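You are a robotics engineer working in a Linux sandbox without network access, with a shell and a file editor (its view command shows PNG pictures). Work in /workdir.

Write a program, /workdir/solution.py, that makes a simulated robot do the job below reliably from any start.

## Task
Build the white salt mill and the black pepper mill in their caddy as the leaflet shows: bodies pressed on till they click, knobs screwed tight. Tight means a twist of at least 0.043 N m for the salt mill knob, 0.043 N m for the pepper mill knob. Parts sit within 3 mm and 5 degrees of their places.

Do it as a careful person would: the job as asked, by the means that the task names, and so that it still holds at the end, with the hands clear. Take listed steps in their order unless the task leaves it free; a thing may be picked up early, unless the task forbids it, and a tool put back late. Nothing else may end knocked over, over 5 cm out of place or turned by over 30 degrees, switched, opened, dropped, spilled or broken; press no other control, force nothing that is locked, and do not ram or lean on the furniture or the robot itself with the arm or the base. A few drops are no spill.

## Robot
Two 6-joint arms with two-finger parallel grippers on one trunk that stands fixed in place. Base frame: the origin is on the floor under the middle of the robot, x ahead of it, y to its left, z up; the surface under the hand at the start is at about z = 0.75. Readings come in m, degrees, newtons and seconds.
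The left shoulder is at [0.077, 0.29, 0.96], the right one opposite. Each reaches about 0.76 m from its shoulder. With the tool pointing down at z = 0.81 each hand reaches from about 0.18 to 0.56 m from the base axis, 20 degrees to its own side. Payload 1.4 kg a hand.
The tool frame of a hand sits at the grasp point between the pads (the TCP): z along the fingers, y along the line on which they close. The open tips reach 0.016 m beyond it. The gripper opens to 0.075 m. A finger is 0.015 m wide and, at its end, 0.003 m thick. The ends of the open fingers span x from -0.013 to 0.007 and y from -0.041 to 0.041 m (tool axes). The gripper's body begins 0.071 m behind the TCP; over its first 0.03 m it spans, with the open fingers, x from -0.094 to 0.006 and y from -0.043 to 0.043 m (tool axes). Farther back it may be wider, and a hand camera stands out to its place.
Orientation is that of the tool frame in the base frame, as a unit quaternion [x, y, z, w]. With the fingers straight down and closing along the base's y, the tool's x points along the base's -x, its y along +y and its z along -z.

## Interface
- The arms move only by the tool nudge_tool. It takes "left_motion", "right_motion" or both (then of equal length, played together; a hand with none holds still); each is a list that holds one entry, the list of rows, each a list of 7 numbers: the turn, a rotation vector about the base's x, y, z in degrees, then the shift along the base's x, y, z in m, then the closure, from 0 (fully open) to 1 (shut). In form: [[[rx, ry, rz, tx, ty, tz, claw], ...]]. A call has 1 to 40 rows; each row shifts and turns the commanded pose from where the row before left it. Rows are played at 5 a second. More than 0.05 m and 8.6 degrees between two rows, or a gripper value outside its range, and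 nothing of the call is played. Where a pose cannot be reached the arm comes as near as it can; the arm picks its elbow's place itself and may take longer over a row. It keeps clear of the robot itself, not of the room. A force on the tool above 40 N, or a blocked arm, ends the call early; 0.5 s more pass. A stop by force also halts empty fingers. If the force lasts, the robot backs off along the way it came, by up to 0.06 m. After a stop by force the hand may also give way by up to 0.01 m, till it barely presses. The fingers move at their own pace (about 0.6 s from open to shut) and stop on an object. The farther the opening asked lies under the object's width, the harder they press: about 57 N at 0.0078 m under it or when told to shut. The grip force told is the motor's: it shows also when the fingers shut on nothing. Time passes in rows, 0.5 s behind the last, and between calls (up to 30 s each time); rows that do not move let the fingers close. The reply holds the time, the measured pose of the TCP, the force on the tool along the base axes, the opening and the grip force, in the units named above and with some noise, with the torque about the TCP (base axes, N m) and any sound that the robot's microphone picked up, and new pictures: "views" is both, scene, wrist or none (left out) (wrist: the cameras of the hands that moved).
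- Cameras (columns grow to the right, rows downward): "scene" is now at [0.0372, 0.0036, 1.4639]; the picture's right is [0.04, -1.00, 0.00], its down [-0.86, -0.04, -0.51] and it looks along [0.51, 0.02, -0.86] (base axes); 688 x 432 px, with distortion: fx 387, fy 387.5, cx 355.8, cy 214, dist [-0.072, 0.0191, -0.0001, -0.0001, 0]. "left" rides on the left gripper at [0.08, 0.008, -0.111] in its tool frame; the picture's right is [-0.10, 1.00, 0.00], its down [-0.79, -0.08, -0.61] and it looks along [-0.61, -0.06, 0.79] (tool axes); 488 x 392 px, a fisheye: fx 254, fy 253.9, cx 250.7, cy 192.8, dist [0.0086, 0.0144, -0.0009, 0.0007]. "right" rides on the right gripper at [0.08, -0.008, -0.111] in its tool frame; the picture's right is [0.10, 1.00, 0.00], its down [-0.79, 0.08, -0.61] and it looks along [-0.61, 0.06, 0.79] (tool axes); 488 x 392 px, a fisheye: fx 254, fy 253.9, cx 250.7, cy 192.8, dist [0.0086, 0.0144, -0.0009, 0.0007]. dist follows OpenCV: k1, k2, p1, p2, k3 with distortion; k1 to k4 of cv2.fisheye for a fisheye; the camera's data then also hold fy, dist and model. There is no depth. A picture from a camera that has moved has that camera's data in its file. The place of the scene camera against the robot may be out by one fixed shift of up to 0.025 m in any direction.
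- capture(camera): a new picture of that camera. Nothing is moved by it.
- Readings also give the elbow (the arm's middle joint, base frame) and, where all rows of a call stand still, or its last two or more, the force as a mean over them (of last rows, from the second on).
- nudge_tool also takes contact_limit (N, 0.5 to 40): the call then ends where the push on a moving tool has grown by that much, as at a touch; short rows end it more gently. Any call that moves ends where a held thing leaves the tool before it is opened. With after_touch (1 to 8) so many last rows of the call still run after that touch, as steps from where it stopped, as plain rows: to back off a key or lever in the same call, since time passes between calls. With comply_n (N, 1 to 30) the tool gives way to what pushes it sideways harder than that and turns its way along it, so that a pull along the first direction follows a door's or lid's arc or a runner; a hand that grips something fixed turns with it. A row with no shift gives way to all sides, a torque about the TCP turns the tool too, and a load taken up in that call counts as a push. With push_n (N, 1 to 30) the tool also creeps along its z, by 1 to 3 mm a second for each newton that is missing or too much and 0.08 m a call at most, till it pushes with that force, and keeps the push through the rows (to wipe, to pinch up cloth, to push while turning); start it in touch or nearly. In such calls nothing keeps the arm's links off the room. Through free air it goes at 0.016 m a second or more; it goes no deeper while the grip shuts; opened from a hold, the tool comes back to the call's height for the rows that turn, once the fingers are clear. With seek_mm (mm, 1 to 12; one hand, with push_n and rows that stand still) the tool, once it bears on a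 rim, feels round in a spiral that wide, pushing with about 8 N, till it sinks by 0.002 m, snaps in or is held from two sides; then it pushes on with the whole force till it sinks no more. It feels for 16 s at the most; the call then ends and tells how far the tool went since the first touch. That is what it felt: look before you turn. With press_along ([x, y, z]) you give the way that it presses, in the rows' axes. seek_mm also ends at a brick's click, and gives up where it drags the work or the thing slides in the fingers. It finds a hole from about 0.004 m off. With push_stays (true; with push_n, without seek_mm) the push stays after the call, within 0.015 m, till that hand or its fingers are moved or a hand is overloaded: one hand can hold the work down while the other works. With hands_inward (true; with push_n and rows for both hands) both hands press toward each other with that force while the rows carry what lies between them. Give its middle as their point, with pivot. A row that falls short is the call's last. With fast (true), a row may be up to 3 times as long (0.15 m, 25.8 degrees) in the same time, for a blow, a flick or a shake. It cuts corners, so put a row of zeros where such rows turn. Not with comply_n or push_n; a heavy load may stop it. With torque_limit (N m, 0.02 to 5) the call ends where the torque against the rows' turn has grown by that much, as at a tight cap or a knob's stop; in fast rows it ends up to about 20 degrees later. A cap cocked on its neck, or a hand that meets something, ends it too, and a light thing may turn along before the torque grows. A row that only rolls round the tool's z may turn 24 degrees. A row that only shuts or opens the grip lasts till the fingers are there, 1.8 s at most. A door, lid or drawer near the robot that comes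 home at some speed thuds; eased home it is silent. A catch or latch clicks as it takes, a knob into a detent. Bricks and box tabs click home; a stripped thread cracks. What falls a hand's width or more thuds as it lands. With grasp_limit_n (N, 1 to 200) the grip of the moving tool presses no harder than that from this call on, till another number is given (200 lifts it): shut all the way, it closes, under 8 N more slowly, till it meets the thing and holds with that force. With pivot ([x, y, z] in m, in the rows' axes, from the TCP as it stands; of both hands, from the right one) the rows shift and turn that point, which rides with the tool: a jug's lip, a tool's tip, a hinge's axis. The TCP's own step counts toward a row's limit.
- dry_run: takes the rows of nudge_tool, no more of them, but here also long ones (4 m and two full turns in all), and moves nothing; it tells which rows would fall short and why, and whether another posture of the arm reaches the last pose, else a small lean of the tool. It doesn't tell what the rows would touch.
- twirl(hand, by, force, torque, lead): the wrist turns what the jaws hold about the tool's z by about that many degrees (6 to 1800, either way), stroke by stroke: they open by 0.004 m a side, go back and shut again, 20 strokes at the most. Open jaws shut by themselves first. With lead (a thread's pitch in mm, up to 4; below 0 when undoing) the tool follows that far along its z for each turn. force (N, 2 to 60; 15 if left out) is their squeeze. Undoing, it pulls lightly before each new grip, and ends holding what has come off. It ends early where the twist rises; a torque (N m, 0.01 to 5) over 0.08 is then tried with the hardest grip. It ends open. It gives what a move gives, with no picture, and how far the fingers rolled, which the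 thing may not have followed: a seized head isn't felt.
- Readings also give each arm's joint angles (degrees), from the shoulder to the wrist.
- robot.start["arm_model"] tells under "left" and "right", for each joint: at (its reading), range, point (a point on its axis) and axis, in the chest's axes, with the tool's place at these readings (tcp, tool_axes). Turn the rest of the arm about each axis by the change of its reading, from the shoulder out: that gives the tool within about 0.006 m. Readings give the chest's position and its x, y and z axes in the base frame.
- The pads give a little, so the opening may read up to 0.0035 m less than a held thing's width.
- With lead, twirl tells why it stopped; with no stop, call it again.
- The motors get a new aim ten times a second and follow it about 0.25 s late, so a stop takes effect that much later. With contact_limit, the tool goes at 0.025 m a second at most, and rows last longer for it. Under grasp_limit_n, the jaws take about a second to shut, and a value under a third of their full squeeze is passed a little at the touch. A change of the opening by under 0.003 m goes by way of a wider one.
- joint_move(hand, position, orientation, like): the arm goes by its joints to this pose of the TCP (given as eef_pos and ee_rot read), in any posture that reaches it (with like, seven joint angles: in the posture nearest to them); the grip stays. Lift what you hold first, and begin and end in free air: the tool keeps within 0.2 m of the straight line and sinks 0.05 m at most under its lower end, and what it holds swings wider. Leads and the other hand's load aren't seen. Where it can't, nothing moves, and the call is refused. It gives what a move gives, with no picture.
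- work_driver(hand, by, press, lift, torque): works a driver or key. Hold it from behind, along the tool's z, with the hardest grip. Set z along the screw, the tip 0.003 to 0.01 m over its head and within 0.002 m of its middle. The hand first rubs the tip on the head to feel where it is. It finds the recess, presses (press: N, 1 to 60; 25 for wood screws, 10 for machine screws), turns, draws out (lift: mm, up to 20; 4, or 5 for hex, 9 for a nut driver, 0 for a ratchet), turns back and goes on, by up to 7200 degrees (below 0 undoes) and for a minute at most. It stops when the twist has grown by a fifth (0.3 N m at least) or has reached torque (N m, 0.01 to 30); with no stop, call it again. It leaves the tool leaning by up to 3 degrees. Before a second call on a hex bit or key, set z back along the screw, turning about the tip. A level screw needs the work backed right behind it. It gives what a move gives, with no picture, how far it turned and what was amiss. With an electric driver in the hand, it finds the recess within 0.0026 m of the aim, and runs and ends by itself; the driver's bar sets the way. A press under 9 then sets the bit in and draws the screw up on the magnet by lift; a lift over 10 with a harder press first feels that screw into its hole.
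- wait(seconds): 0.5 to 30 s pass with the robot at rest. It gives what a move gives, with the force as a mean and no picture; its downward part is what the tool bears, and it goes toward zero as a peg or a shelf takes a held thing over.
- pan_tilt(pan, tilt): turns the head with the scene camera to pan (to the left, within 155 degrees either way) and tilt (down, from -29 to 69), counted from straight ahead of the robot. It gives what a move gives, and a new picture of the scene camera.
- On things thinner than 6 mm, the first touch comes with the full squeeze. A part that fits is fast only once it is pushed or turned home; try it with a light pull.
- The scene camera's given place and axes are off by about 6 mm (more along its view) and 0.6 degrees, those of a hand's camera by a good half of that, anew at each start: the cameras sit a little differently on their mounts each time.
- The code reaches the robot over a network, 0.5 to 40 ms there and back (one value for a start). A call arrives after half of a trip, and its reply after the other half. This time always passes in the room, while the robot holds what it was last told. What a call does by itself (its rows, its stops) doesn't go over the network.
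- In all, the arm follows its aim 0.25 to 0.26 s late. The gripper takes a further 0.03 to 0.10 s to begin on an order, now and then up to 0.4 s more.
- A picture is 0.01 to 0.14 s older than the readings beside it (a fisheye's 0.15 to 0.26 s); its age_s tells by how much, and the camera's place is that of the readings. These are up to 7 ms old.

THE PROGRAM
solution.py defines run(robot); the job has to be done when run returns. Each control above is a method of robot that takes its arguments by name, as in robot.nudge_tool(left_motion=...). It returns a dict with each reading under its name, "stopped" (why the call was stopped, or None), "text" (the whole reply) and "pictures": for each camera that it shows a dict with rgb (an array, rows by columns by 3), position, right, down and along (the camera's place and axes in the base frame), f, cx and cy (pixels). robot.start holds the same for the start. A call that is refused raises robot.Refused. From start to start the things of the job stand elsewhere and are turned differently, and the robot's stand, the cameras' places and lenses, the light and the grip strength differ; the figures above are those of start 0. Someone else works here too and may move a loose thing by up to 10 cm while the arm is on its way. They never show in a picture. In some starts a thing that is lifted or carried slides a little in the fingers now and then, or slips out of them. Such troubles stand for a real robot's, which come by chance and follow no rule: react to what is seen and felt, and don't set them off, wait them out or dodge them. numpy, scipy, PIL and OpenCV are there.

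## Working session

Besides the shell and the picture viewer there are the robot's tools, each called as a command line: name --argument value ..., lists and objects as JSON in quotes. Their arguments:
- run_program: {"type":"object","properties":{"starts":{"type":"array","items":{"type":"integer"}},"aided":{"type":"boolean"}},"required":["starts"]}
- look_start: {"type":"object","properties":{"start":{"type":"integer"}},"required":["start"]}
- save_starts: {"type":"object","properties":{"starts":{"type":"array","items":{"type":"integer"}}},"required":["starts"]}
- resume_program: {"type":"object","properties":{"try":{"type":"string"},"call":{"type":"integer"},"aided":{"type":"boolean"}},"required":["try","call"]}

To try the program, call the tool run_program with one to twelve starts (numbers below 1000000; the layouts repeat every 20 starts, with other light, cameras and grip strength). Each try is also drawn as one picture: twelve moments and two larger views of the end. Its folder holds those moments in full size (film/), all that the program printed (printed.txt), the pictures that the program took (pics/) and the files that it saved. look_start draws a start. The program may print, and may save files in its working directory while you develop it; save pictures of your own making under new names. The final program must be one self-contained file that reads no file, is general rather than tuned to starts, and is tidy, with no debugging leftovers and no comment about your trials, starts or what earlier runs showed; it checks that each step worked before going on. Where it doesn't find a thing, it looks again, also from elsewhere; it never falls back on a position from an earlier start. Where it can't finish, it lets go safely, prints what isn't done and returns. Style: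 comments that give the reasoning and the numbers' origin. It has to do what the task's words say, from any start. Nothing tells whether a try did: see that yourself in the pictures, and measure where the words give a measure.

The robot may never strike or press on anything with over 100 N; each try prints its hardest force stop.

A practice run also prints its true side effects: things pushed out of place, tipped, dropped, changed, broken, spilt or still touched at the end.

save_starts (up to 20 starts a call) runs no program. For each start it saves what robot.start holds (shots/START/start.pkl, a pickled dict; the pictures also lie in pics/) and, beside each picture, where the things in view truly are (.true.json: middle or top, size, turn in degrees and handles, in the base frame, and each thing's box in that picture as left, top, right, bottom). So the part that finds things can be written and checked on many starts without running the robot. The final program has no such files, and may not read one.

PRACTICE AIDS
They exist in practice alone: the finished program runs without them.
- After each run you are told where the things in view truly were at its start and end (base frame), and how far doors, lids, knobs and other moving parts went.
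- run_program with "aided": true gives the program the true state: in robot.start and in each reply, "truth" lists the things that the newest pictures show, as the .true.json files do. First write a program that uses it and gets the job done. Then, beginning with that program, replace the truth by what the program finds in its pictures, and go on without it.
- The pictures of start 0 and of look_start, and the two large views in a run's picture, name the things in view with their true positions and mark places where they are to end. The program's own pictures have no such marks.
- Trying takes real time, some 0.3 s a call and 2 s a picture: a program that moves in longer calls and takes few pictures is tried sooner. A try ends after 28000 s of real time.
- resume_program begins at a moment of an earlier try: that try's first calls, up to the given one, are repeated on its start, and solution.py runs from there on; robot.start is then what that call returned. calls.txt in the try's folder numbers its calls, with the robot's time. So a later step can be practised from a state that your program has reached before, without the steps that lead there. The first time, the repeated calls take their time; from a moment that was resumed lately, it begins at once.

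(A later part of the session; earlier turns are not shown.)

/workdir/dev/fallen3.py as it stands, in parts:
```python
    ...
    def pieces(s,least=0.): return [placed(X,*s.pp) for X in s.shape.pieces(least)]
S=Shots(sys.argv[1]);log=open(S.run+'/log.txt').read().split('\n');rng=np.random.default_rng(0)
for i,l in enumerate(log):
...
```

```bash
cd /workdir; cat tmp/mock_new.txt | cut -c1-220; grep -E "^(DROP|LAY|PUT|RESULT|SETBACK|GIVEN|  merit|hunt|hand_over| handed|   MOVED)" runs/033_*/log.txt | cut -c1-200 | sed 's/runs\/033_start//; s/\/log.txt//'
```

```text
The salt knob took a twist of 0.10 N m.
The pepper knob took a twist of 0.10 N m.
100 ......... .........  471 t1068 cpu27 sfo:0.0 pfo:0.0 ssh:0.2 psh:0.2 sri:0.5 pri:0.8 ssp:0.7 psp:1.2 sbo:0.1 pbo:0.1 she:0.1 phe:0.2 skn:0.1 pkn:0.1 R120 R142 R37 L45 []
The salt knob took a twist of 0.10 N m.
The pepper knob took a twist of 0.10 N m.
101 ......... ...XX....  427 t965 cpu29 sfo:0.0 pfo:0.0 ssh:0.4 psh:0.0 sri:0.6 pri:0.7 ssp:0.4 psp:0.5 sbo:0.2 pbo:0.0 she:0.4 phe:0.3 skn:0.2 pkn:0.0 R180 R180 R52 R45 []
The salt knob took a twist of 0.10 N m.
The pepper knob took a twist of 0.10 N m.
102 ......... .........  452 t1021 cpu28 sfo:0.5 pfo:0.0 ssh:0.2 psh:0.3 sri:0.7 pri:0.4 ssp:0.8 psp:1.1 sbo:0.2 pbo:0.1 she:0.2 phe:0.4 skn:0.1 pkn:0.0 R142 R150 R45 L37 []
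The salt knob took a twist of 0.10 N m.
The pepper knob took a twist of 0.10 N m.
103 ......... .........  465 t1022 cpu33 sfo:inf DOWN pfo:0.0 ssh:0.5 psh:0.0 sri:inf DOWN pri:0.7 ssp:0.8 psp:2.0 sbo:0.2 pbo:0.1 she:0.3 phe:0.1 skn:0.4 pkn:0.4 R135 R157 R30 R45 []
The salt knob took a twist of 0.10 N m.
The pepper knob took a twist of 0.10 N m.
104 ......... .........  435 t968 cpu28 sfo:0.2 pfo:0.0 ssh:0.2 psh:0.1 sri:2.1 pri:0.9 ssp:1.6 psp:0.6 sbo:0.1 pbo:0.1 she:0.7 phe:0.2 skn:0.0 pkn:0.0 R150 R180 R52 L37 []
The salt knob took a twist of 0.10 N m.
The pepper knob took a twist of 0.10 N m.
105 ......... .........  449 t981 cpu26 sfo:0.1 pfo:0.0 ssh:0.3 psh:0.5 sri:0.8 pri:2.1 ssp:1.1 psp:1.6 sbo:0.1 pbo:0.7 she:0.2 phe:0.6 skn:0.1 pkn:0.1 R150 R135 R52 R45 []
The salt knob took a twist of 0.10 N m.
The pepper knob took a twist of 0.10 N m.
106 ......... .........  435 t970 cpu30 sfo:0.3 pfo:0.1 ssh:0.4 psh:0.5 sri:0.6 pri:2.2 ssp:0.6 psp:0.8 sbo:0.2 pbo:0.2 she:0.1 phe:1.1 skn:0.0 pkn:0.3 L180 L150 L52 L52 []
The salt knob took a twist of 0.10 N m.
The pepper knob took a twist of 0.10 N m.
107 ....X.... .........  448 t997 cpu32 sfo:0.0 pfo:0.2 ssh:0.3 psh:0.2 sri:0.6 pri:0.5 ssp:0.7 psp:0.4 sbo:0.1 pbo:0.1 she:0.2 phe:0.2 skn:0.1 pkn:0.0 R135 L180 L45 R37 []
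The salt knob took a twist of 0.10 N m.
The pepper knob took a twist of 0.10 N m.
108 ......... .........  470 t1023 cpu31 sfo:0.3 pfo:0.1 ssh:0.3 psh:0.3 sri:2.1 pri:1.0 ssp:0.6 psp:1.6 sbo:0.2 pbo:0.7 she:inf DOWN phe:0.7 skn:0.2 pkn:0.3 R142 R127 R52 R37 []
The salt knob took a twist of 0.10 N m.
The pepper knob took a twist of 0.10 N m.
109 ......... .........  432 t970 cpu29 sfo:0.0 pfo:0.0 ssh:0.4 psh:0.2 sri:0.5 pri:1.9 ssp:0.7 psp:1.2 sbo:0.0 pbo:0.1 she:0.1 phe:0.1 skn:0.3 pkn:0.0 R180 R165 R37 L37 []
The salt knob took a twist of 0.10 N m.
The pepper knob took a twist of 0.10 N m.
110 ......... .........  423 t968 cpu29 sfo:0.8 pfo:0.0 ssh:0.4 psh:0.3 sri:0.7 pri:0.4 ssp:0.5 psp:2.0 sbo:0.1 pbo:0.1 she:0.2 phe:0.7 skn:0.1 pkn:0.0 R180 R180 R45 L30 []
The salt knob took a twist of 0.10 N m.
The pepper knob took a twist of 0.10 N m.
111 ......... .........  436 t971 cpu27 sfo:0.0 pfo:0.0 ssh:0.3 psh:0.2 sri:2.8 pri:0.9 ssp:0.5 psp:0.8 sbo:0.1 pbo:0.0 she:0.4 phe:0.2 skn:0.9 pkn:0.0 R142 R180 R52 R52 []
The salt knob took a twist of 0.10 N m.
The pepper knob took a twist of 0.10 N m.
112 ......... .........  469 t1063 cpu26 sfo:0.2 pfo:0.1 ssh:0.2 psh:0.2 sri:0.6 pri:0.7 ssp:0.6 psp:0.6 sbo:0.1 pbo:0.1 she:0.1 phe:0.2 skn:0.0 pkn:0.1 R127 R142 R37 L45 []
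The salt knob took a twist of 0.10 N m.
The pepper knob took a twist of 0.10 N m.
113 ......... .........  454 t1028 cpu25 sfo:0.0 pfo:0.1 ssh:0.3 psh:0.4 sri:0.5 pri:2.1 ssp:1.0 psp:1.6 sbo:0.1 pbo:0.5 she:0.3 phe:1.6 skn:0.0 pkn:0.1 L142 L142 L15 L52 []
The salt knob took a twist of 0.10 N m.
The pepper knob took a twist of 0.10 N m.
114 ...XX.... .........  436 t966 cpu29 sfo:0.5 pfo:0.2 ssh:0.3 psh:0.3 sri:0.6 pri:2.7 ssp:0.5 psp:1.7 sbo:0.0 pbo:0.2 she:0.2 phe:0.4 skn:0.0 pkn:0.0 L180 L142 L52 L45 []
The salt knob took a twist of 0.10 N m.
The pepper knob took a twist of 0.10 N m.
115 ......... .........  424 t970 cpu29 sfo:0.0 pfo:0.0 ssh:0.2 psh:0.3 sri:1.8 pri:0.8 ssp:0.5 psp:2.0 sbo:0.0 pbo:0.1 she:0.1 phe:1.1 skn:0.0 pkn:0.0 L180 L180 L37 R37 []
The salt knob took a twist of 0.10 N m.
The pepper knob took a twist of 0.10 N m.
116 ......... .........  458 t1040 cpu26 sfo:0.0 pfo:0.2 ssh:0.3 psh:0.2 sri:0.6 pri:1.9 ssp:0.8 psp:0.7 sbo:0.1 pbo:0.3 she:0.3 phe:2.2 skn:2.2 pkn:0.1 L142 L135 R30 L45 []
The salt knob took a twist of 0.10 N m.
The pepper knob took a twist of 0.10 N m.
117 ......... ....X....  423 t952 cpu31 sfo:0.0 pfo:0.4 ssh:0.2 psh:0.1 sri:1.7 pri:2.1 ssp:0.5 psp:1.0 sbo:0.0 pbo:0.4 she:0.4 phe:0.2 skn:0.0 pkn:0.1 L180 L180 L52 L45 []
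The salt knob took a twist of 0.10 N m.
The pepper knob took a twist of 0.10 N m.
118 ......... .........  452 t1026 cpu34 sfo:inf DOWN pfo:0.0 ssh:0.3 psh:0.0 sri:inf DOWN pri:0.6 ssp:1.7 psp:0.4 sbo:0.2 pbo:0.5 she:1.4 phe:0.1 skn:0.4 pkn:0.0 R142 R180 R45 R45 []
The salt knob took a twist of 0.10 N m.
The pepper knob took a twist of 0.10 N m.
119 ......... .........  474 t1058 cpu27 sfo:0.0 pfo:0.2 ssh:0.3 psh:0.4 sri:0.6 pri:1.6 ssp:1.7 psp:1.3 sbo:0.2 pbo:0.3 she:0.7 phe:1.0 skn:0.1 pkn:0.2 L135 L120 R30 L37 []
133:DROP salt foot row 3 z 79
133:SETBACK 20 Trying to fit the salt foot: dropped on purpose.
133:hunt salt foot 26
133:  merit 0.72 of 557 places, 8 views
133:LAY 35 salt foot [483.6 284.8 759. ] tilt 0 az 15 | true (0, -102.0, 0) [5.6 0.8 0. ]
133:  merit 0.79 of 128 places, 3 views
133:LAY 39 salt foot [483.4 284.3 759.1] tilt 4 az 116 | true (0, -102.0, 0) [5.4 0.3 0.1]
133:SETBACK 59 Trying to fit the pepper foot: the hand doesn't get to the pepper foot.
133:DROP pepper shaft row 3 z 74
133:SETBACK 100 Trying to fit the pepper shaft: dropped on purpose.
133:hunt pepper shaft 107
133:  merit 0.44 of 482 places, 8 views
133:LAY 116 pepper shaft [576.1 106.3 767.1] tilt 82 az 112 | true (83, -79.0, 0) [ 8.1 -0.7 -0.9]
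133:DROP salt ring row 3 z 85
133:SETBACK 149 Trying to fit the salt ring: dropped on purpose.
133:hunt salt ring 155
133:  merit 0.71 of 469 places, 8 views
133:LAY 164 salt ring [349.4 235.7 759.2] tilt 179 az 88 | true (0, -33.0, 0) [6.4 1.7 2.2]
133:  merit 0.67 of 128 places, 3 views
133:LAY 169 salt ring [349.  234.3 756.9] tilt 0 az 172 | true (0, -33.0, 0) [ 6.   0.3 -0.1]
133:   MOVED salt spring 222 223 [543. 188. 801.] [543. 188. 797.] tilt 0 0
133:DROP pepper spring row 4 z 104
133:SETBACK 233 Trying to fit the pepper spring: dropped on purpose.
133:   MOVED pepper spring 232 240 [ 527. -334.  793.] [ 583. -273.  758.] tilt 1 0
133:   MOVED pepper spring 254 255 [524. 101. 801.] [525. 101. 797.] tilt 1 0
133:DROP salt body row 6 z 136
133:SETBACK 263 Trying to fit the salt body: dropped on purpose.
133:hunt salt body 268
133:  merit 0.62 of 565 places, 8 views
133:LAY 277 salt body [427.3  72.4 795.2] tilt 3 az -138 | true (0, -211.0, 0) [7.3 0.4 1.2]
133:  merit 0.35 of 128 places, 3 views
133:LAY 281 salt body [426.2  71.6 793.8] tilt 0 az 13 | true (0, -211.0, 0) [ 6.2 -0.4 -0.2]
133:DROP salt head row 3 z 152
133:SETBACK 329 Trying to fit the salt head: dropped on purpose.
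133:hunt salt head 334
133:  merit 0.48 of 479 places, 8 views
133:LAY 343 salt head [668.1 220.3 766.4] tilt 167 az 57 | true (0, -108.0, 0) [ 9.1 -2.7 -0.6]
133:  merit 0.45 of 128 places, 3 views
133:LAY 347 salt head [666.8 223.2 767.5] tilt 0 az 92 | true (0, -108.0, 0) [7.8 0.2 0.5]
133:   MOVED salt shaft 366 367 [542. 187. 832.] [548. 186. 832.] tilt 2 3
133:   MOVED salt shaft 367 368 [548. 186. 832.] [543. 187. 833.] tilt 3 1
133:DROP pepper head row 10 z 217
133:SETBACK 400 Trying to fit the pepper head: dropped on purpose.
133:hunt pepper head 405
133:  merit 0.48 of 463 places, 8 views
133:LAY 414 pepper head [731.5  12.  766.9] tilt 1 az 22 | true (0, -55.0, 0) [ 4.5 -2.  -0.1]
133:SETBACK 414 Trying to fit the pepper head: no grip brings the pepper head to its mill.
133:hunt pepper head 417
133:  merit 0.49 of 650 places, 18 views
133:LAY 436 pepper head [731.5  12.4 765.7] tilt 1 az 27 | true (0, -55.0, 0) [ 4.5 -1.6 -1.3]
133:SETBACK 436 Trying to fit the pepper head: no grip brings the pepper head to its mill.
133:hunt pepper head 439
133:  merit 0.48 of 660 places, 18 views
133:LAY 458 pepper head [730.1  13.4 766.2] tilt 0 az 38 | true (0, -55.0, 0) [ 3.1 -0.6 -0.8]
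133:SETBACK 458 Trying to fit the pepper head: no grip brings the pepper head to its mill.
133:hunt pepper head 461
133:  merit 0.48 of 630 places, 18 views
133:LAY 480 pepper head [730.4  13.1 765.5] tilt 1 az 21 | true (0, -55.0, 0) [ 3.4 -0.9 -1.5]
133:SETBACK 480 Trying to fit the pepper head: no grip brings the pepper head to its mill.
133:hunt pepper head 483
133:  merit 0.49 of 643 places, 18 views
133:LAY 502 pepper head [731.4  12.6 765.6] tilt 0 az 23 | true (0, -55.0, 0) [ 4.4 -1.4 -1.4]
133:SETBACK 502 Trying to fit the pepper head: no grip brings the pepper head to its mill.
141:DROP pepper foot row 2 z 44
141:SETBACK 34 Trying to fit the pepper foot: dropped on purpose.
141:hunt pepper foot 40
141:  merit 0.89 of 593 places, 8 views
141:LAY 49 pepper foot [ 374.7 -357.4  759.2] tilt 6 az 99 | true (0, -260.0, 0) [-2.3 -2.4  0.2]
141:  merit 0.89 of 128 places, 3 views
141:LAY 52 pepper foot [ 374.1 -357.6  759.7] tilt 4 az 174 | true (0, -260.0, 0) [-2.9 -2.6  0.7]
141:DROP pepper shaft row 5 z 113
141:SETBACK 85 Trying to fit the pepper shaft: dropped on purpose.
141:hunt pepper shaft 90
141:  merit 0.73 of 560 places, 8 views
141:LAY 99 pepper shaft [405.8 -61.6 756.5] tilt 94 az 149 | true (94, -217.0, 0) [-2.2 -1.6 -0.5]
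141:SETBACK 105 Trying to fit the pepper shaft: the pepper shaft slipped out of the fingers.
141:SETBACK 106 Trying to fit the pepper shaft: stopped in row 1 (left hand): the held thing left the tool; the commanded pose is now the measured one.
141:hunt pepper shaft 112
141:  merit 0.69 of 611 places, 18 views
141:LAY 131 pepper shaft [395.5 -62.7 757. ] tilt 94 az 151 | true (94, -218.0, 0) [-2.5 -1.7  0. ]
141:SETBACK 131 Trying to fit the pepper shaft: no grip picks the pepper shaft up.
141:hunt pepper shaft 134
141:  merit 0.68 of 627 places, 18 views
141:LAY 153 pepper shaft [395.3 -62.8 757.4] tilt 94 az 151 | true (94, -218.0, 0) [-2.7 -1.8  0.4]
141:DROP pepper ring row 5 z 127
141:   MOVED pepper spring 199 200 [383. -14. 758.] [376. -16. 758.] tilt 0 0
141:SETBACK 200 Trying to fit the pepper ring: dropped on purpose.
141:hunt pepper ring 205
141:  merit 0.80 of 509 places, 8 views
141:LAY 214 pepper ring [403.5  10.5 756.1] tilt 178 az -46 | true (180, -106.0, 0) [-1.5 -0.5 -0.9]
141:  merit 0.72 of 128 places, 3 views
141:LAY 220 pepper ring [403.7  10.4 756.1] tilt 178 az -68 | true (180, -106.0, 0) [-1.3 -0.6 -0.9]
141:hand_over left 225
141: handed 235 | pepper ring err [-2.5 -0.8  0.8] tilt 26/26.8 inhand [-6.5  0.9 16.3]
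141:PUT pepper ring meant 0 true 0 0 [-1.2 -1.  -0. ]
141:DROP salt spring row 3 z 120
141:SETBACK 266 Trying to fit the salt spring: dropped on purpose.
141:   MOVED salt spring 265 272 [ 389. -213.  793.] [ 396. -201.  758.] tilt 0 0
141:   MOVED salt shaft 304 305 [ 382. -124.  832.] [ 383. -129.  832.] tilt 4 7
141:   MOVED salt shaft 305 306 [ 383. -129.  832.] [ 381. -122.  832.] tilt 7 0
141:   MOVED salt spring 305 306 [ 382. -125.  801.] [ 382. -122.  797.] tilt 1 0
141:   MOVED pepper spring 322 323 [ 298. -102.  801.] [ 298. -102.  797.] tilt 2 0
141:DROP salt body row 1 z 33
141:SETBACK 331 Trying to fit the salt body: dropped on purpose.
141:hunt salt body 337
141:  merit 0.59 of 835 places, 8 views
141:LAY 346 salt body [437.5 330.4 774.6] tilt 90 az 141 | true (91, -35.0, 0) [-0.5  1.4 -0.4]
141:  merit 0.60 of 128 places, 3 views
141:LAY 350 salt body [436.9 331.4 776.1] tilt 90 az 140 | true (91, -35.0, 0) [-1.1  2.4  1.1]
141:PUT salt body meant 0 true 0 0 [-1.8  0.3  0. ]
141:DROP salt head row 1 z 65
141:SETBACK 399 Trying to fit the salt head: dropped on purpose.
141:hunt salt head 404
141:  merit 0.57 of 634 places, 8 views
141:LAY 413 salt head [588.8 -88.7 767.3] tilt 1 az -117 | true (0, 43.0, 0) [-1.2 -3.7  0.3]
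141:  merit 0.50 of 128 places, 3 views
141:LAY 416 salt head [589.1 -87.  767.4] tilt 0 az -151 | true (0, 43.0, 0) [-0.9 -2.   0.4]
141:   MOVED salt shaft 433 434 [ 385. -120.  832.] [ 381. -122.  832.] tilt 3 1
141:   MOVED salt shaft 436 437 [ 381. -122.  832.] [ 385. -120.  832.] tilt 1 3
141:DROP pepper head row 4 z 116
141:SETBACK 454 Trying to fit the pepper head: dropped on purpose.
141:hunt pepper head 460
141:  merit 0.58 of 559 places, 8 views
141:LAY 469 pepper head [ 294.5 -282.   766.9] tilt 1 az -56 | true (0, 82.0, 0) [-2.5 -2.  -0.1]
141:  merit 0.63 of 128 places, 3 views
141:LAY 472 pepper head [ 294.8 -281.9  767.7] tilt 0 az 87 | true (0, 82.0, 0) [-2.2 -1.9  0.7]
141:DROP salt knob row 1 z 59
141:SETBACK 510 Trying to fit the salt knob: dropped on purpose.
150:   MOVED salt foot 20 21 [656.   0. 759.] [662.  10. 760.] tilt 0 0
150:SETBACK 24 Trying to fit the salt foot: the fingers didn't close on the salt foot.
150:DROP salt foot row 7 z 104
150:SETBACK 34 Trying to fit the salt foot: dropped on purpose.
150:hunt salt foot 40
150:  merit 0.97 of 1038 places, 18 views
150:LAY 60 salt foot [448.6 -95.8 759.3] tilt 2 az 129 | true (0, 33.0, 0) [ 0.6 -0.8  0.3]
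150:  merit 0.88 of 128 places, 3 views
150:LAY 65 salt foot [448.6 -95.5 759.2] tilt 5 az -99 | true (0, 33.0, 0) [ 0.6 -0.5  0.2]
150:DROP pepper shaft row 2 z 55
150:SETBACK 116 Trying to fit the pepper shaft: dropped on purpose.
150:hunt pepper shaft 122
150:  merit 0.66 of 479 places, 8 views
150:LAY 131 pepper shaft [ 522.7 -141.1  759.5] tilt 97 az 172 | true (94, -97.0, 0) [-2.3 -1.1  2.5]
150:   MOVED pepper shaft 143 144 [ 366. -162.  842.] [ 374. -157.  841.] tilt 1 9
150:   MOVED pepper shaft 144 145 [ 374. -157.  841.] [ 368. -160.  832.] tilt 9 0
150:DROP salt ring row 27 z 88
150:SETBACK 154 Trying to fit the salt ring: dropped on purpose.
150:hunt salt ring 160
150:  merit 0.65 of 471 places, 8 views
150:LAY 169 salt ring [494.4  46.8 756.8] tilt 174 az -15 | true (180, -217.0, 0) [-0.6  1.8 -0.2]
150:  merit 0.48 of 128 places, 3 views
150:LAY 175 salt ring [495.   46.5 756.9] tilt 174 az 45 | true (180, -217.0, 0) [ 0.   1.5 -0.1]
150:hand_over left 182
150: handed 191 | salt ring err [-2.5  2.2  1.5] tilt 22/23.8 inhand [-4.8 -2.2 14.7]
150:PUT salt ring meant 0 true 0 0 [-0.5  1.4 -0. ]
150:DROP pepper spring row 6 z 241
150:SETBACK 258 Trying to fit the pepper spring: dropped on purpose.
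150:   MOVED pepper spring 257 264 [ 515. -189.  798.] [ 570. -134.  758.] tilt 1 180
150:   MOVED pepper spring 279 280 [ 366. -159.  805.] [ 366. -159.  797.] tilt 176 180
150:DROP pepper body row 2 z 85
150:SETBACK 303 Trying to fit the pepper body: dropped on purpose.
150:hunt pepper body 308
150:  merit 0.64 of 852 places, 8 views
150:LAY 317 pepper body [ 579.2 -359.2  774.5] tilt 90 az 46 | true (91, 49.0, 0) [-1.8 -2.2 -0.5]
150:  merit 0.68 of 128 places, 3 views
150:LAY 321 pepper body [ 578.3 -358.3  774.6] tilt 91 az 46 | true (91, 49.0, 0) [-2.7 -1.3 -0.4]
150:   MOVED pepper body 331 332 [298.  -2. 777.] [304.  -1. 775.] tilt 94 91
150:PUT pepper body meant 92 true 91 0 [ 0.1  1.3 -0.1]
150:PUT pepper body meant 0 true 0 0 [0.1 2.3 0. ]
150:   MOVED pepper ring 362 363 [ 366. -161.  785.] [ 366. -161.  783.] tilt 6 0
150:DROP salt head row 2 z 115
150:SETBACK 374 Trying to fit the salt head: dropped on purpose.
150:hunt salt head 379
150:  merit 0.58 of 561 places, 8 views
150:LAY 388 salt head [667.7 211.  766.7] tilt 179 az -2 | true (180, 50.0, 0) [ 2.7 -2.  -0.3]
150:  merit 0.62 of 128 places, 3 views
150:LAY 392 salt head [666.6 211.1 766.4] tilt 179 az -46 | true (180, 50.0, 0) [ 1.6 -1.9 -0.6]
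150:hand_over left 399
150: handed 408 | salt head err [-5.1  1.7  3. ] tilt 31/30.2 inhand [-6.  -1.6 12. ]
150:PUT salt head meant 0 true 0 0 [0.  1.7 0. ]
150:DROP pepper head row 4 z 117
150:SETBACK 441 Trying to fit the pepper head: dropped on purpose.
150:hunt pepper head 447
150:  merit 0.69 of 491 places, 8 views
150:LAY 456 pepper head [ 373.4 -262.2  767.5] tilt 176 az 98 | true (180, -74.0, 0) [-2.6  0.8  0.5]
150:  merit 0.69 of 128 places, 3 views
150:LAY 459 pepper head [ 373.3 -262.6  766.6] tilt 180 az 172 | true (180, -74.0, 0) [-2.7  0.4 -0.4]
150:hand_over right 464
150: handed 473 | pepper head err [ 1.9  2.2 -0.1] tilt 27/28.9 inhand [ 1.8 -2.7  7.7]
150:PUT pepper head meant 0 true 0 0 [0.6 1.6 0. ]
150:DROP pepper knob row 4 z 140
150:SETBACK 537 Trying to fit the pepper knob: dropped on purpose.
```

```bash
cd /workdir; ls; wc -l src/*.py; cat build.sh; ls runs | tail -20
```

```text
build.sh
cam.py
dev
kin.py
mkblob.py
mont.py
pics
runs
shots
show.py
solution.py
src
start0
tmp
zoom.py
   145 src/p1_kin.py
   182 src/p2_shapes.py
   326 src/p3_view.py
   216 src/p4_arm.py
   218 src/p5_find.py
   261 src/p6_world.py
   186 src/p7_plan.py
   292 src/p8_hands.py
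   450 src/p9_job.py
  2276 total
#!/bin/bash
# usage: build.sh extra files...
cat src/p[0-9]*.py "$@" > solution.py
029_start165
029_start166
029_start167
029_start168
029_start169
029_start170
029_start171
030_start120
030_start121
030_start122
030_start123
030_start124
030_start125
030_start126
031_start127
031_start148
032_start128
033_start133
033_start141
033_start150
```

```bash
cd /workdir; cat src/p1_kin.py src/p2_shapes.py
```

```text
"""Build the salt mill and the pepper mill in their caddy.

The leaflet's order is kept, each step for both mills: feet, shafts, rings, springs, bodies,
heads and knobs.

The parts fit with about 1 mm of play, while the fingertips lie several millimetres and degrees
from where the motors read them. So nothing is done by the readings alone. One Kalman filter
holds the errors of both arms, the seats of the cameras and the poses of all things; each picture
of a hand's camera corrects it by the outlines of the parts in view, the held one included.
Things are found, and found again when they have been moved or dropped, by their colour against
the wood.

Each step is checked: a grip by its width, a fit by the depth that the part is seen to reach, a
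body by its click, a knob by its height and the twist that it takes. A step that fails is tried
again after a new look, with another grip.

Units are metres, radians and newtons unless stated; poses are in the base frame.
"""
from collections import Counter, namedtuple
from functools import lru_cache
from itertools import product

import cv2
import numpy as np
from scipy.interpolate import PchipInterpolator
from scipy.spatial.transform import Rotation

MM, DEG = 0.001, np.pi / 180
UP = np.array([0.0, 0.0, 1.0])
TABLE = 0.75
SIDE = {"left": 1.0, "right": -1.0}


# ---------------------------------------------------------------- geometry

def unit(v):
    return v / np.maximum(np.linalg.norm(v, axis=-1, keepdims=True), 1e-12)


def skew(v):
    return np.array([[0, -v[2], v[1]], [v[2], 0, -v[0]], [-v[1], v[0], 0]])


def turn(vector):
    """Rotation matrix of a rotation vector."""
    return cv2.Rodrigues(np.array(vector, float))[0]


def turn_vector(R):
    return Rotation.from_matrix(R).as_rotvec()


def turn_onto(a, b):
    """The least rotation that lays the unit vector a on b."""
    axis = np.cross(a, b)
    return turn(unit(axis) * np.arctan2(np.linalg.norm(axis), a @ b))


def rx(a):
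    return turn([a, 0, 0])


def ry(a):
    return turn([0, a, 0])


def rz(a):
    return turn([0, 0, a])


def placed(cloud, p, R):
    """A cloud of points at one pose or at each of an array of poses."""
    return cloud @ np.swapaxes(R, -1, -2) + p[..., None, :]


def wrap(angle, period=2 * np.pi):
    return (angle + period / 2) % period - period / 2


# ---------------------------------------------------------------- the arm's chain

# Link lengths and joint ranges are those of robot.start["arm_model"]. Joint vectors here hold
# the six moving joints: swing, shoulder, elbow, wrist pitch, wrist yaw and roll.
UPPER_ARM, FOREARM, WRIST, HAND, CRANK = 0.264, (0.245, 0.06), 0.074, 0.1663, 0.044
LOWEST = np.array([-148, -88, -88, -178, -88, -118]) * DEG
HIGHEST = np.array([148, 118, 85, -2, 88, 118]) * DEG
DOWN = np.diag([-1.0, 1.0, -1.0])


def shoulder(side):
    return np.array([0.06, 0.3 * side, 0.96])


def attitude(heading, lean):
    """Tool axes with the fingers down, their tips swung toward the heading by lean."""
    return rz(heading) @ ry(-lean) @ DOWN


def forward(side, q):
    """TCP, tool axes, and a point on and the direction of each joint's axis."""
    swing = rz(q[0])
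    upper, fore, wrist = (swing @ ry(a) for a in np.cumsum(q[1:4]))
    hand = wrist @ rx(q[4])
    links = [shoulder(side), swing[:, 0] * 0.02, upper[:, 2] * UPPER_ARM,
             fore @ [FOREARM[0], 0, FOREARM[1]], -wrist[:, 2] * WRIST, np.zeros(3)]
    points = np.cumsum(links, axis=0)
    axes = np.array([UP, swing[:, 1], swing[:, 1], swing[:, 1], wrist[:, 0], hand[:, 2]])
    R = hand @ rz(q[5]) @ DOWN
    return points[5] + R @ [CRANK, 0, HAND], R, points, axes


def inverse(side, p, R):
    """Joint angles (elbow up) for a pose, or for arrays of poses; NaN beyond reach."""
    w = p - CRANK * R[..., 0] - HAND * R[..., 2] - shoulder(side)
    swing = np.arctan2(w[..., 1], w[..., 0])
    c, s = np.cos(swing)[..., None], np.sin(swing)[..., None]
    M = R @ DOWN
    ahead, across = c * M[..., 0, :] + s * M[..., 1, :], c * M[..., 1, :] - s * M[..., 0, :]
    pitch = np.arctan2(ahead[..., 2], M[..., 2, 2])
    u = np.hypot(w[..., 0], w[..., 1]) - 0.02 + WRIST * np.sin(pitch)
    v = w[..., 2] + WRIST * np.cos(pitch)
    fore = np.hypot(*FOREARM)
    c = (u * u + v * v - UPPER_ARM ** 2 - fore ** 2) / (2 * UPPER_ARM * fore)
    bend = np.arccos(np.where(np.abs(c) < 1, c, np.nan))
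    lift = np.arctan2(u, v) - np.arctan2(fore * np.sin(bend), UPPER_ARM + fore * c)
    elbow = bend - np.arctan2(*FOREARM)
    return np.stack([swing, lift, elbow, pitch - lift - elbow, -np.arcsin(np.clip(across[..., 2], -1, 1)),
                     np.arctan2(across[..., 0], across[..., 1])], axis=-1)


def leeway(q):
    """How far the joints are from their stops. A nearly straight elbow counts as a stop, and so
    does an arm so folded that its wrist nears its own shoulder."""
    room = np.minimum(q - np.maximum(LOWEST, [-9, -9, -64 * DEG, -9, -9, -9]), HIGHEST - q).min(axis=-1)
    return np.nan_to_num(np.minimum(room, 62 * DEG - q[..., 2] + q[..., 1]), nan=-1.0)


def weight_torques(p, R, points, axes):
    """Torque of gravity on each joint (N m), with rough link masses: only its trend matters."""
    middles = np.array([*((points[1:4] + points[2:5]) / 2), points[4] + R @ [0, 0, 0.03],
                        points[4] + R @ [0.01, 0, 0.08]])
    pull = -9.81 * np.array([1.4, 1.0, 0.45, 0.35, 0.7])[:, None] * UP
    moments = np.einsum("jkx,jx->jk", np.cross(middles - points[:, None], pull), axes)
    return np.triu(moments, -1).sum(axis=1)


# ---------------------------------------------------------------- shapes

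ANGLES = np.linspace(0, 2 * np.pi, 128, endpoint=False)
OUTWARD = np.c_[np.cos(ANGLES), np.sin(ANGLES), 0 * ANGLES]
ROUND = np.cross(UP, OUTWARD)


def circle(radius, z, centre=(0, 0), hole=False):
    """Rows of edge points: place, direction along the edge, direction out of the material."""
    return np.c_[OUTWARD * radius + [*centre, z], ROUND, -OUTWARD if hole else OUTWARD]


def line(a, b, out):
    n = max(2, int(np.linalg.norm(b - a) / MM))
    return np.c_[a + (b - a) * ((np.arange(n) + 0.5) / n)[:, None], np.tile(np.r_[unit(b - a), out], (n, 1))]


class Turned:
    """A turned part, from (radius, height) points in mm: smooth walls, sharp rims and its bore."""

    def __init__(self, walls, rims=(), holes=(), bore=((0, 0),)):
        self.walls = []
        for wall in walls:
            wall = np.array(wall) * MM
            along = np.r_[0, np.cumsum(np.linalg.norm(np.diff(wall, axis=0), axis=1))]
            curve = PchipInterpolator(along, wall)
            s = np.linspace(0, along[-1], max(3, int(along[-1] / (0.7 * MM))))
            self.walls.append(np.c_[curve(s), unit(curve(s, 1))[:, ::-1] * [1, -1]])
        self.profile, self.bore = np.vstack(self.walls)[:, :2], np.array(bore) * MM
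        self.radius, self.height = self.profile.max(axis=0)
        self.rims = [circle(r * MM, z * MM) for r, z in rims] + [circle(r * MM, z * MM, hole=True) for r, z in holes]
        self.cloud = np.unique(np.vstack(self.pieces()), axis=0)

    def pieces(self, least=0.0):
        """Convex slices about 11 mm thick, none thinner than the radius least."""
        cuts = [wall[np.linspace(0, len(wall) - 1, len(wall) // 16 + 2).astype(int), :2] for wall in self.walls]
        return [np.vstack([OUTWARD[::8] * max(r, least) + UP * z for r, z in pair])
                for wall in cuts for pair in zip(wall, wall[1:])]

    def radius_at(self, z):
        return np.interp(z, self.profile[:, 1], self.profile[:, 0])

    def depth(self, axes):
        """How far the part reaches under its middle when its axis points so."""
        r, z = self.profile.T
        return (np.hypot(axes[..., :1], axes[..., 1:2]) * r - axes[..., 2:] * (z - self.height / 2)).max(axis=-1)

    def on_its_side(self):
        """The part's axes when it lies on its side, for twelve directions."""
        # A slender part lies on its wide lower end and its tip.
        slope = (self.radius - self.profile[-1, 0]) / self.height * (self.height > 3 * self.radius)
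        return [rz(a * DEG) @ ry(90 * DEG + slope) for a in range(0, 360, 30)]

    def inside(self, X, skin=0.2 * MM):
        r, z = np.hypot(X[..., 0], X[..., 1]), X[..., 2]
        bore = np.interp(z, self.bore[:, 1], self.bore[:, 0])
        return (z > skin) & (z < self.height - skin) & (r < self.radius_at(z) - skin) & (r > bore + skin)

    def edges(self, eye):
        """The rims, and the points where the line of sight from eye grazes a wall."""
        rows = list(self.rims)
        far, bearing = np.hypot(eye[0], eye[1]) + 1e-9, np.arctan2(eye[1], eye[0])
        for wall in self.walls:
            graze = wall[:, 0] - wall[:, 3] * (eye[2] - wall[:, 1]) / np.maximum(wall[:, 2], 1e-3)
            seen = np.abs(graze) < far
            spread = np.arccos(graze[seen] / far)
            gap = far * np.cos(ANGLES - bearing)[:, None] - graze
            j, i = np.nonzero(gap[:, :-1] * gap[:, 1:] < 0)
            share = (gap[j, i] / (gap[j, i] - gap[j, i + 1]))[:, None]
            w = np.vstack([wall[seen], wall[seen], wall[i] * (1 - share) + wall[i + 1] * share])
            a = np.r_[bearing + spread, bearing - spread, ANGLES[j]]
            out = np.c_[np.cos(a), np.sin(a), 0 * a]
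            X, normal = out * w[:, :1] + UP * w[:, 1:2], out * w[:, 2:3] + UP * w[:, 3:4]
            rows.append(np.c_[X, unit(np.cross(normal, eye - X)), normal])
        return np.vstack(rows)


class Slab:
    """A block with round wells that stands on low pads, in mm."""

    def __init__(self, size, pads=0, wells=(), well_radius=0, well_depth=0):
        self.half, self.height = np.array(size[:2]) * MM / 2, size[2] * MM
        self.radius = np.hypot(*self.half)
        self.wells = np.reshape(wells, (-1, 2)) * MM
        self.well_radius, self.floor = well_radius * MM, self.height - well_depth * MM
        corners = [np.r_[self.half * k, 0] for k in ((1, 1), (-1, 1), (-1, -1), (1, -1))]
        low, top, rows = UP * pads * MM, UP * self.height, []
        self.cloud = np.array([corner + z for corner in corners for z in (low, top)])
        for a, b in zip(corners, corners[1:] + corners[:1]):
            rows += [line(a + low, b + low, unit(a + b)), line(a + top, b + top, unit(a + b)), line(a + low, a + top, unit(a))]
        self.rows = np.vstack(rows + [circle(self.well_radius, self.height, w, hole=True) for w in self.wells])

    def pieces(self, least=0.0):
        return [self.cloud]

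    def inside(self, X, skin=0.2 * MM):
        solid = (np.abs(X[..., :2]) < self.half - skin).all(-1) & (X[..., 2] > skin) & (X[..., 2] < self.height - skin)
        for well in self.wells:
            solid &= (np.linalg.norm(X[..., :2] - well, axis=-1) > self.well_radius + skin) | (X[..., 2] < self.floor)
        return solid

    def edges(self, eye):
        return self.rows


# The kit's sizes, as its outlines in the hands' pictures give them.
SHAPES = {
    "foot": Turned([[(26.1, 1), (26.1, 11.9)], [(19, 11.9), (19, 16.3), (18, 19)]],
                   [(26.1, 1), (26.1, 11.9), (18, 19), (8.1, 14)], [(14.9, 19), (4.9, 14)], [(0, 13.3), (14.9, 13.4)]),
    "ring": Turned([[(13.9, 0), (13.9, 3.8)], [(18.5, 3.8), (18.5, 13.9)]],
                   [(13.9, 0), (18.5, 3.8), (18.5, 13.9)], [(11.6, 13.9)], [(11.6, 0)]),
    "knob": Turned([[(9.5, 0), (9.9, 4), (9.9, 10), (8.7, 14), (8.2, 14.9)], [(8.2, 14.9), (1, 17.2)]],
                   [(9.5, 0), (8.2, 14.9)]),
    "spring": Turned([[(6.15, 0), (6.15, 15.4)]], [(6.15, 0), (6.15, 15.4)]),
    "head": Turned([[(13.6, 0), (13.6, 6)], [(23.4, 7.8), (23.6, 9), (24, 15), (23.15, 22), (20.2, 28.2)],
                    [(20.2, 28.2), (14, 32), (8, 34)]], [(13.6, 0), (23.4, 7.8), (20.2, 28.2)]),
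    "body": Turned([[(26, 0), (26, 10), (25, 18), (22.65, 27), (21.1, 36), (20.2, 50), (21, 63), (23.1, 76), (23.1, 88)]],
                   [(26, 0), (23.1, 88)], [(14.65, 88)], [(14.65, 0)]),
    "shaft": Turned([[(3.6, 0), (3.6, 10)], [(11.2, 10.1), (6.6, 23.8)], [(2.95, 23.8), (2.95, 122)], [(2.3, 122), (2.3, 133.7)]],
                    [(11.2, 10.1), (6.6, 23.8), (2.3, 133.7)]),
    "caddy": Slab((168, 83.6, 17.8), 1.8, [(-43, 4), (43, 4)], 27.7, 7.4),
    "holder": Slab((110, 48, 11.1)),
}

# For each part, in the leaflet's order, in mm: the height of its lower end over the foot's when
# it is home, and when it is first lined up (all from the ring on pass the shaft's tip); the
# height of the fingertips on it; and its width there. Then the grip's force in N.
Part = namedtuple("Part", "seat high grip width force")
PARTS = {kind: Part(*np.array(sizes[:4]) * MM, sizes[4]) for kind, sizes in {
    "foot": (0, 35, 8, 52, 30), "shaft": (4.6, 45, 58, 5, 60), "ring": (15.5, 152, 6.5, 37, 30),
    "spring": (28.6, 154, 5, 12.5, 15), "body": (12, 152, 66, 46, 50), "head": (94.3, 158, 10.5, 48, 40),
    "knob": (128.5, 158, 4.5, 19.5, 25)}.items()}
TIP = PARTS["shaft"].seat + SHAPES["shaft"].height

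# A finger's outline as its own camera sees it, from the back edge round the tip to the outer
# edge: tool x, distance outward from the pad, tool z, in mm.
FINGER = np.array([(-32.3, 0, -21.6), (-6.5, 0, 14.1), (5.5, 0, 14.7), (6.8, 2.2, 13.6), (7.5, 6.6, -14.3),
                   (9.6, 20.6, -53.8)]) * MM
FINGER_ROOT = np.array([(-60, 0, -62), (10, 0, -66), (10, 23, -64), (10, 23, -72), (-60, 23, -72)]) * MM


def finger_points(outline, opening, side):
    return (outline + [0, opening / 2, 0]) * [1, side, 1]


class Fingers:
    """The edges of both fingers in the tool frame."""

    def __init__(self, opening):
        rows = []
        for side in (-1, 1):
            corners = finger_points(FINGER, opening, side)
            rows += [line(a, b, unit(a + b - 2 * corners.mean(axis=0))) for a, b in zip(corners, corners[1:])]
        self.rows = np.vstack(rows)

    def edges(self, eye):
        return self.rows


def box(x0, x1, y0, y1, z0, z1, gap):
    """Points about gap apart on the faces of a box given in mm."""
    X = np.stack(np.meshgrid(*(np.linspace(a, b, int((b - a) / gap) + 2)
                               for a, b in ((x0, x1), (y0, y1), (z0, z1)))), axis=-1).reshape(-1, 3)
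    return X[((X == X.min(axis=0)) | (X == X.max(axis=0))).any(axis=1)] * MM


BALL = unit(box(-1, 1, -1, 1, -1, 1, 1))


def hand_pieces(opening):
    """The hand as convex sets of points in the tool frame: fingers, body, motor and camera."""
    slices = [box(np.interp(-z, (-15, 74), (-7, -70)), 8, 0, np.interp(-z, (-15, 14, 54, 74), (3, 7, 21, 23)), z, z, 11)
              for z in (15, 9, 2, -6, -14, -24, -34, -44, -54, -64, -74)]
    fingers = [finger_points(np.vstack(pair), opening, side) for pair in zip(slices, slices[1:]) for side in (-1, 1)]
    return fingers + [box(-94, 8, -43, 43, -101, -71, 13), box(-74, -14, -30, 30, -205, -110, 22),
                      box(66, 96, -22, 22, -135, -102, 16), box(10, 66, -8, 8, -150, -120, 20)]


@lru_cache(64)
def hand_cloud(opening):
    return np.unique(np.vstack(hand_pieces(opening)), axis=0)
```

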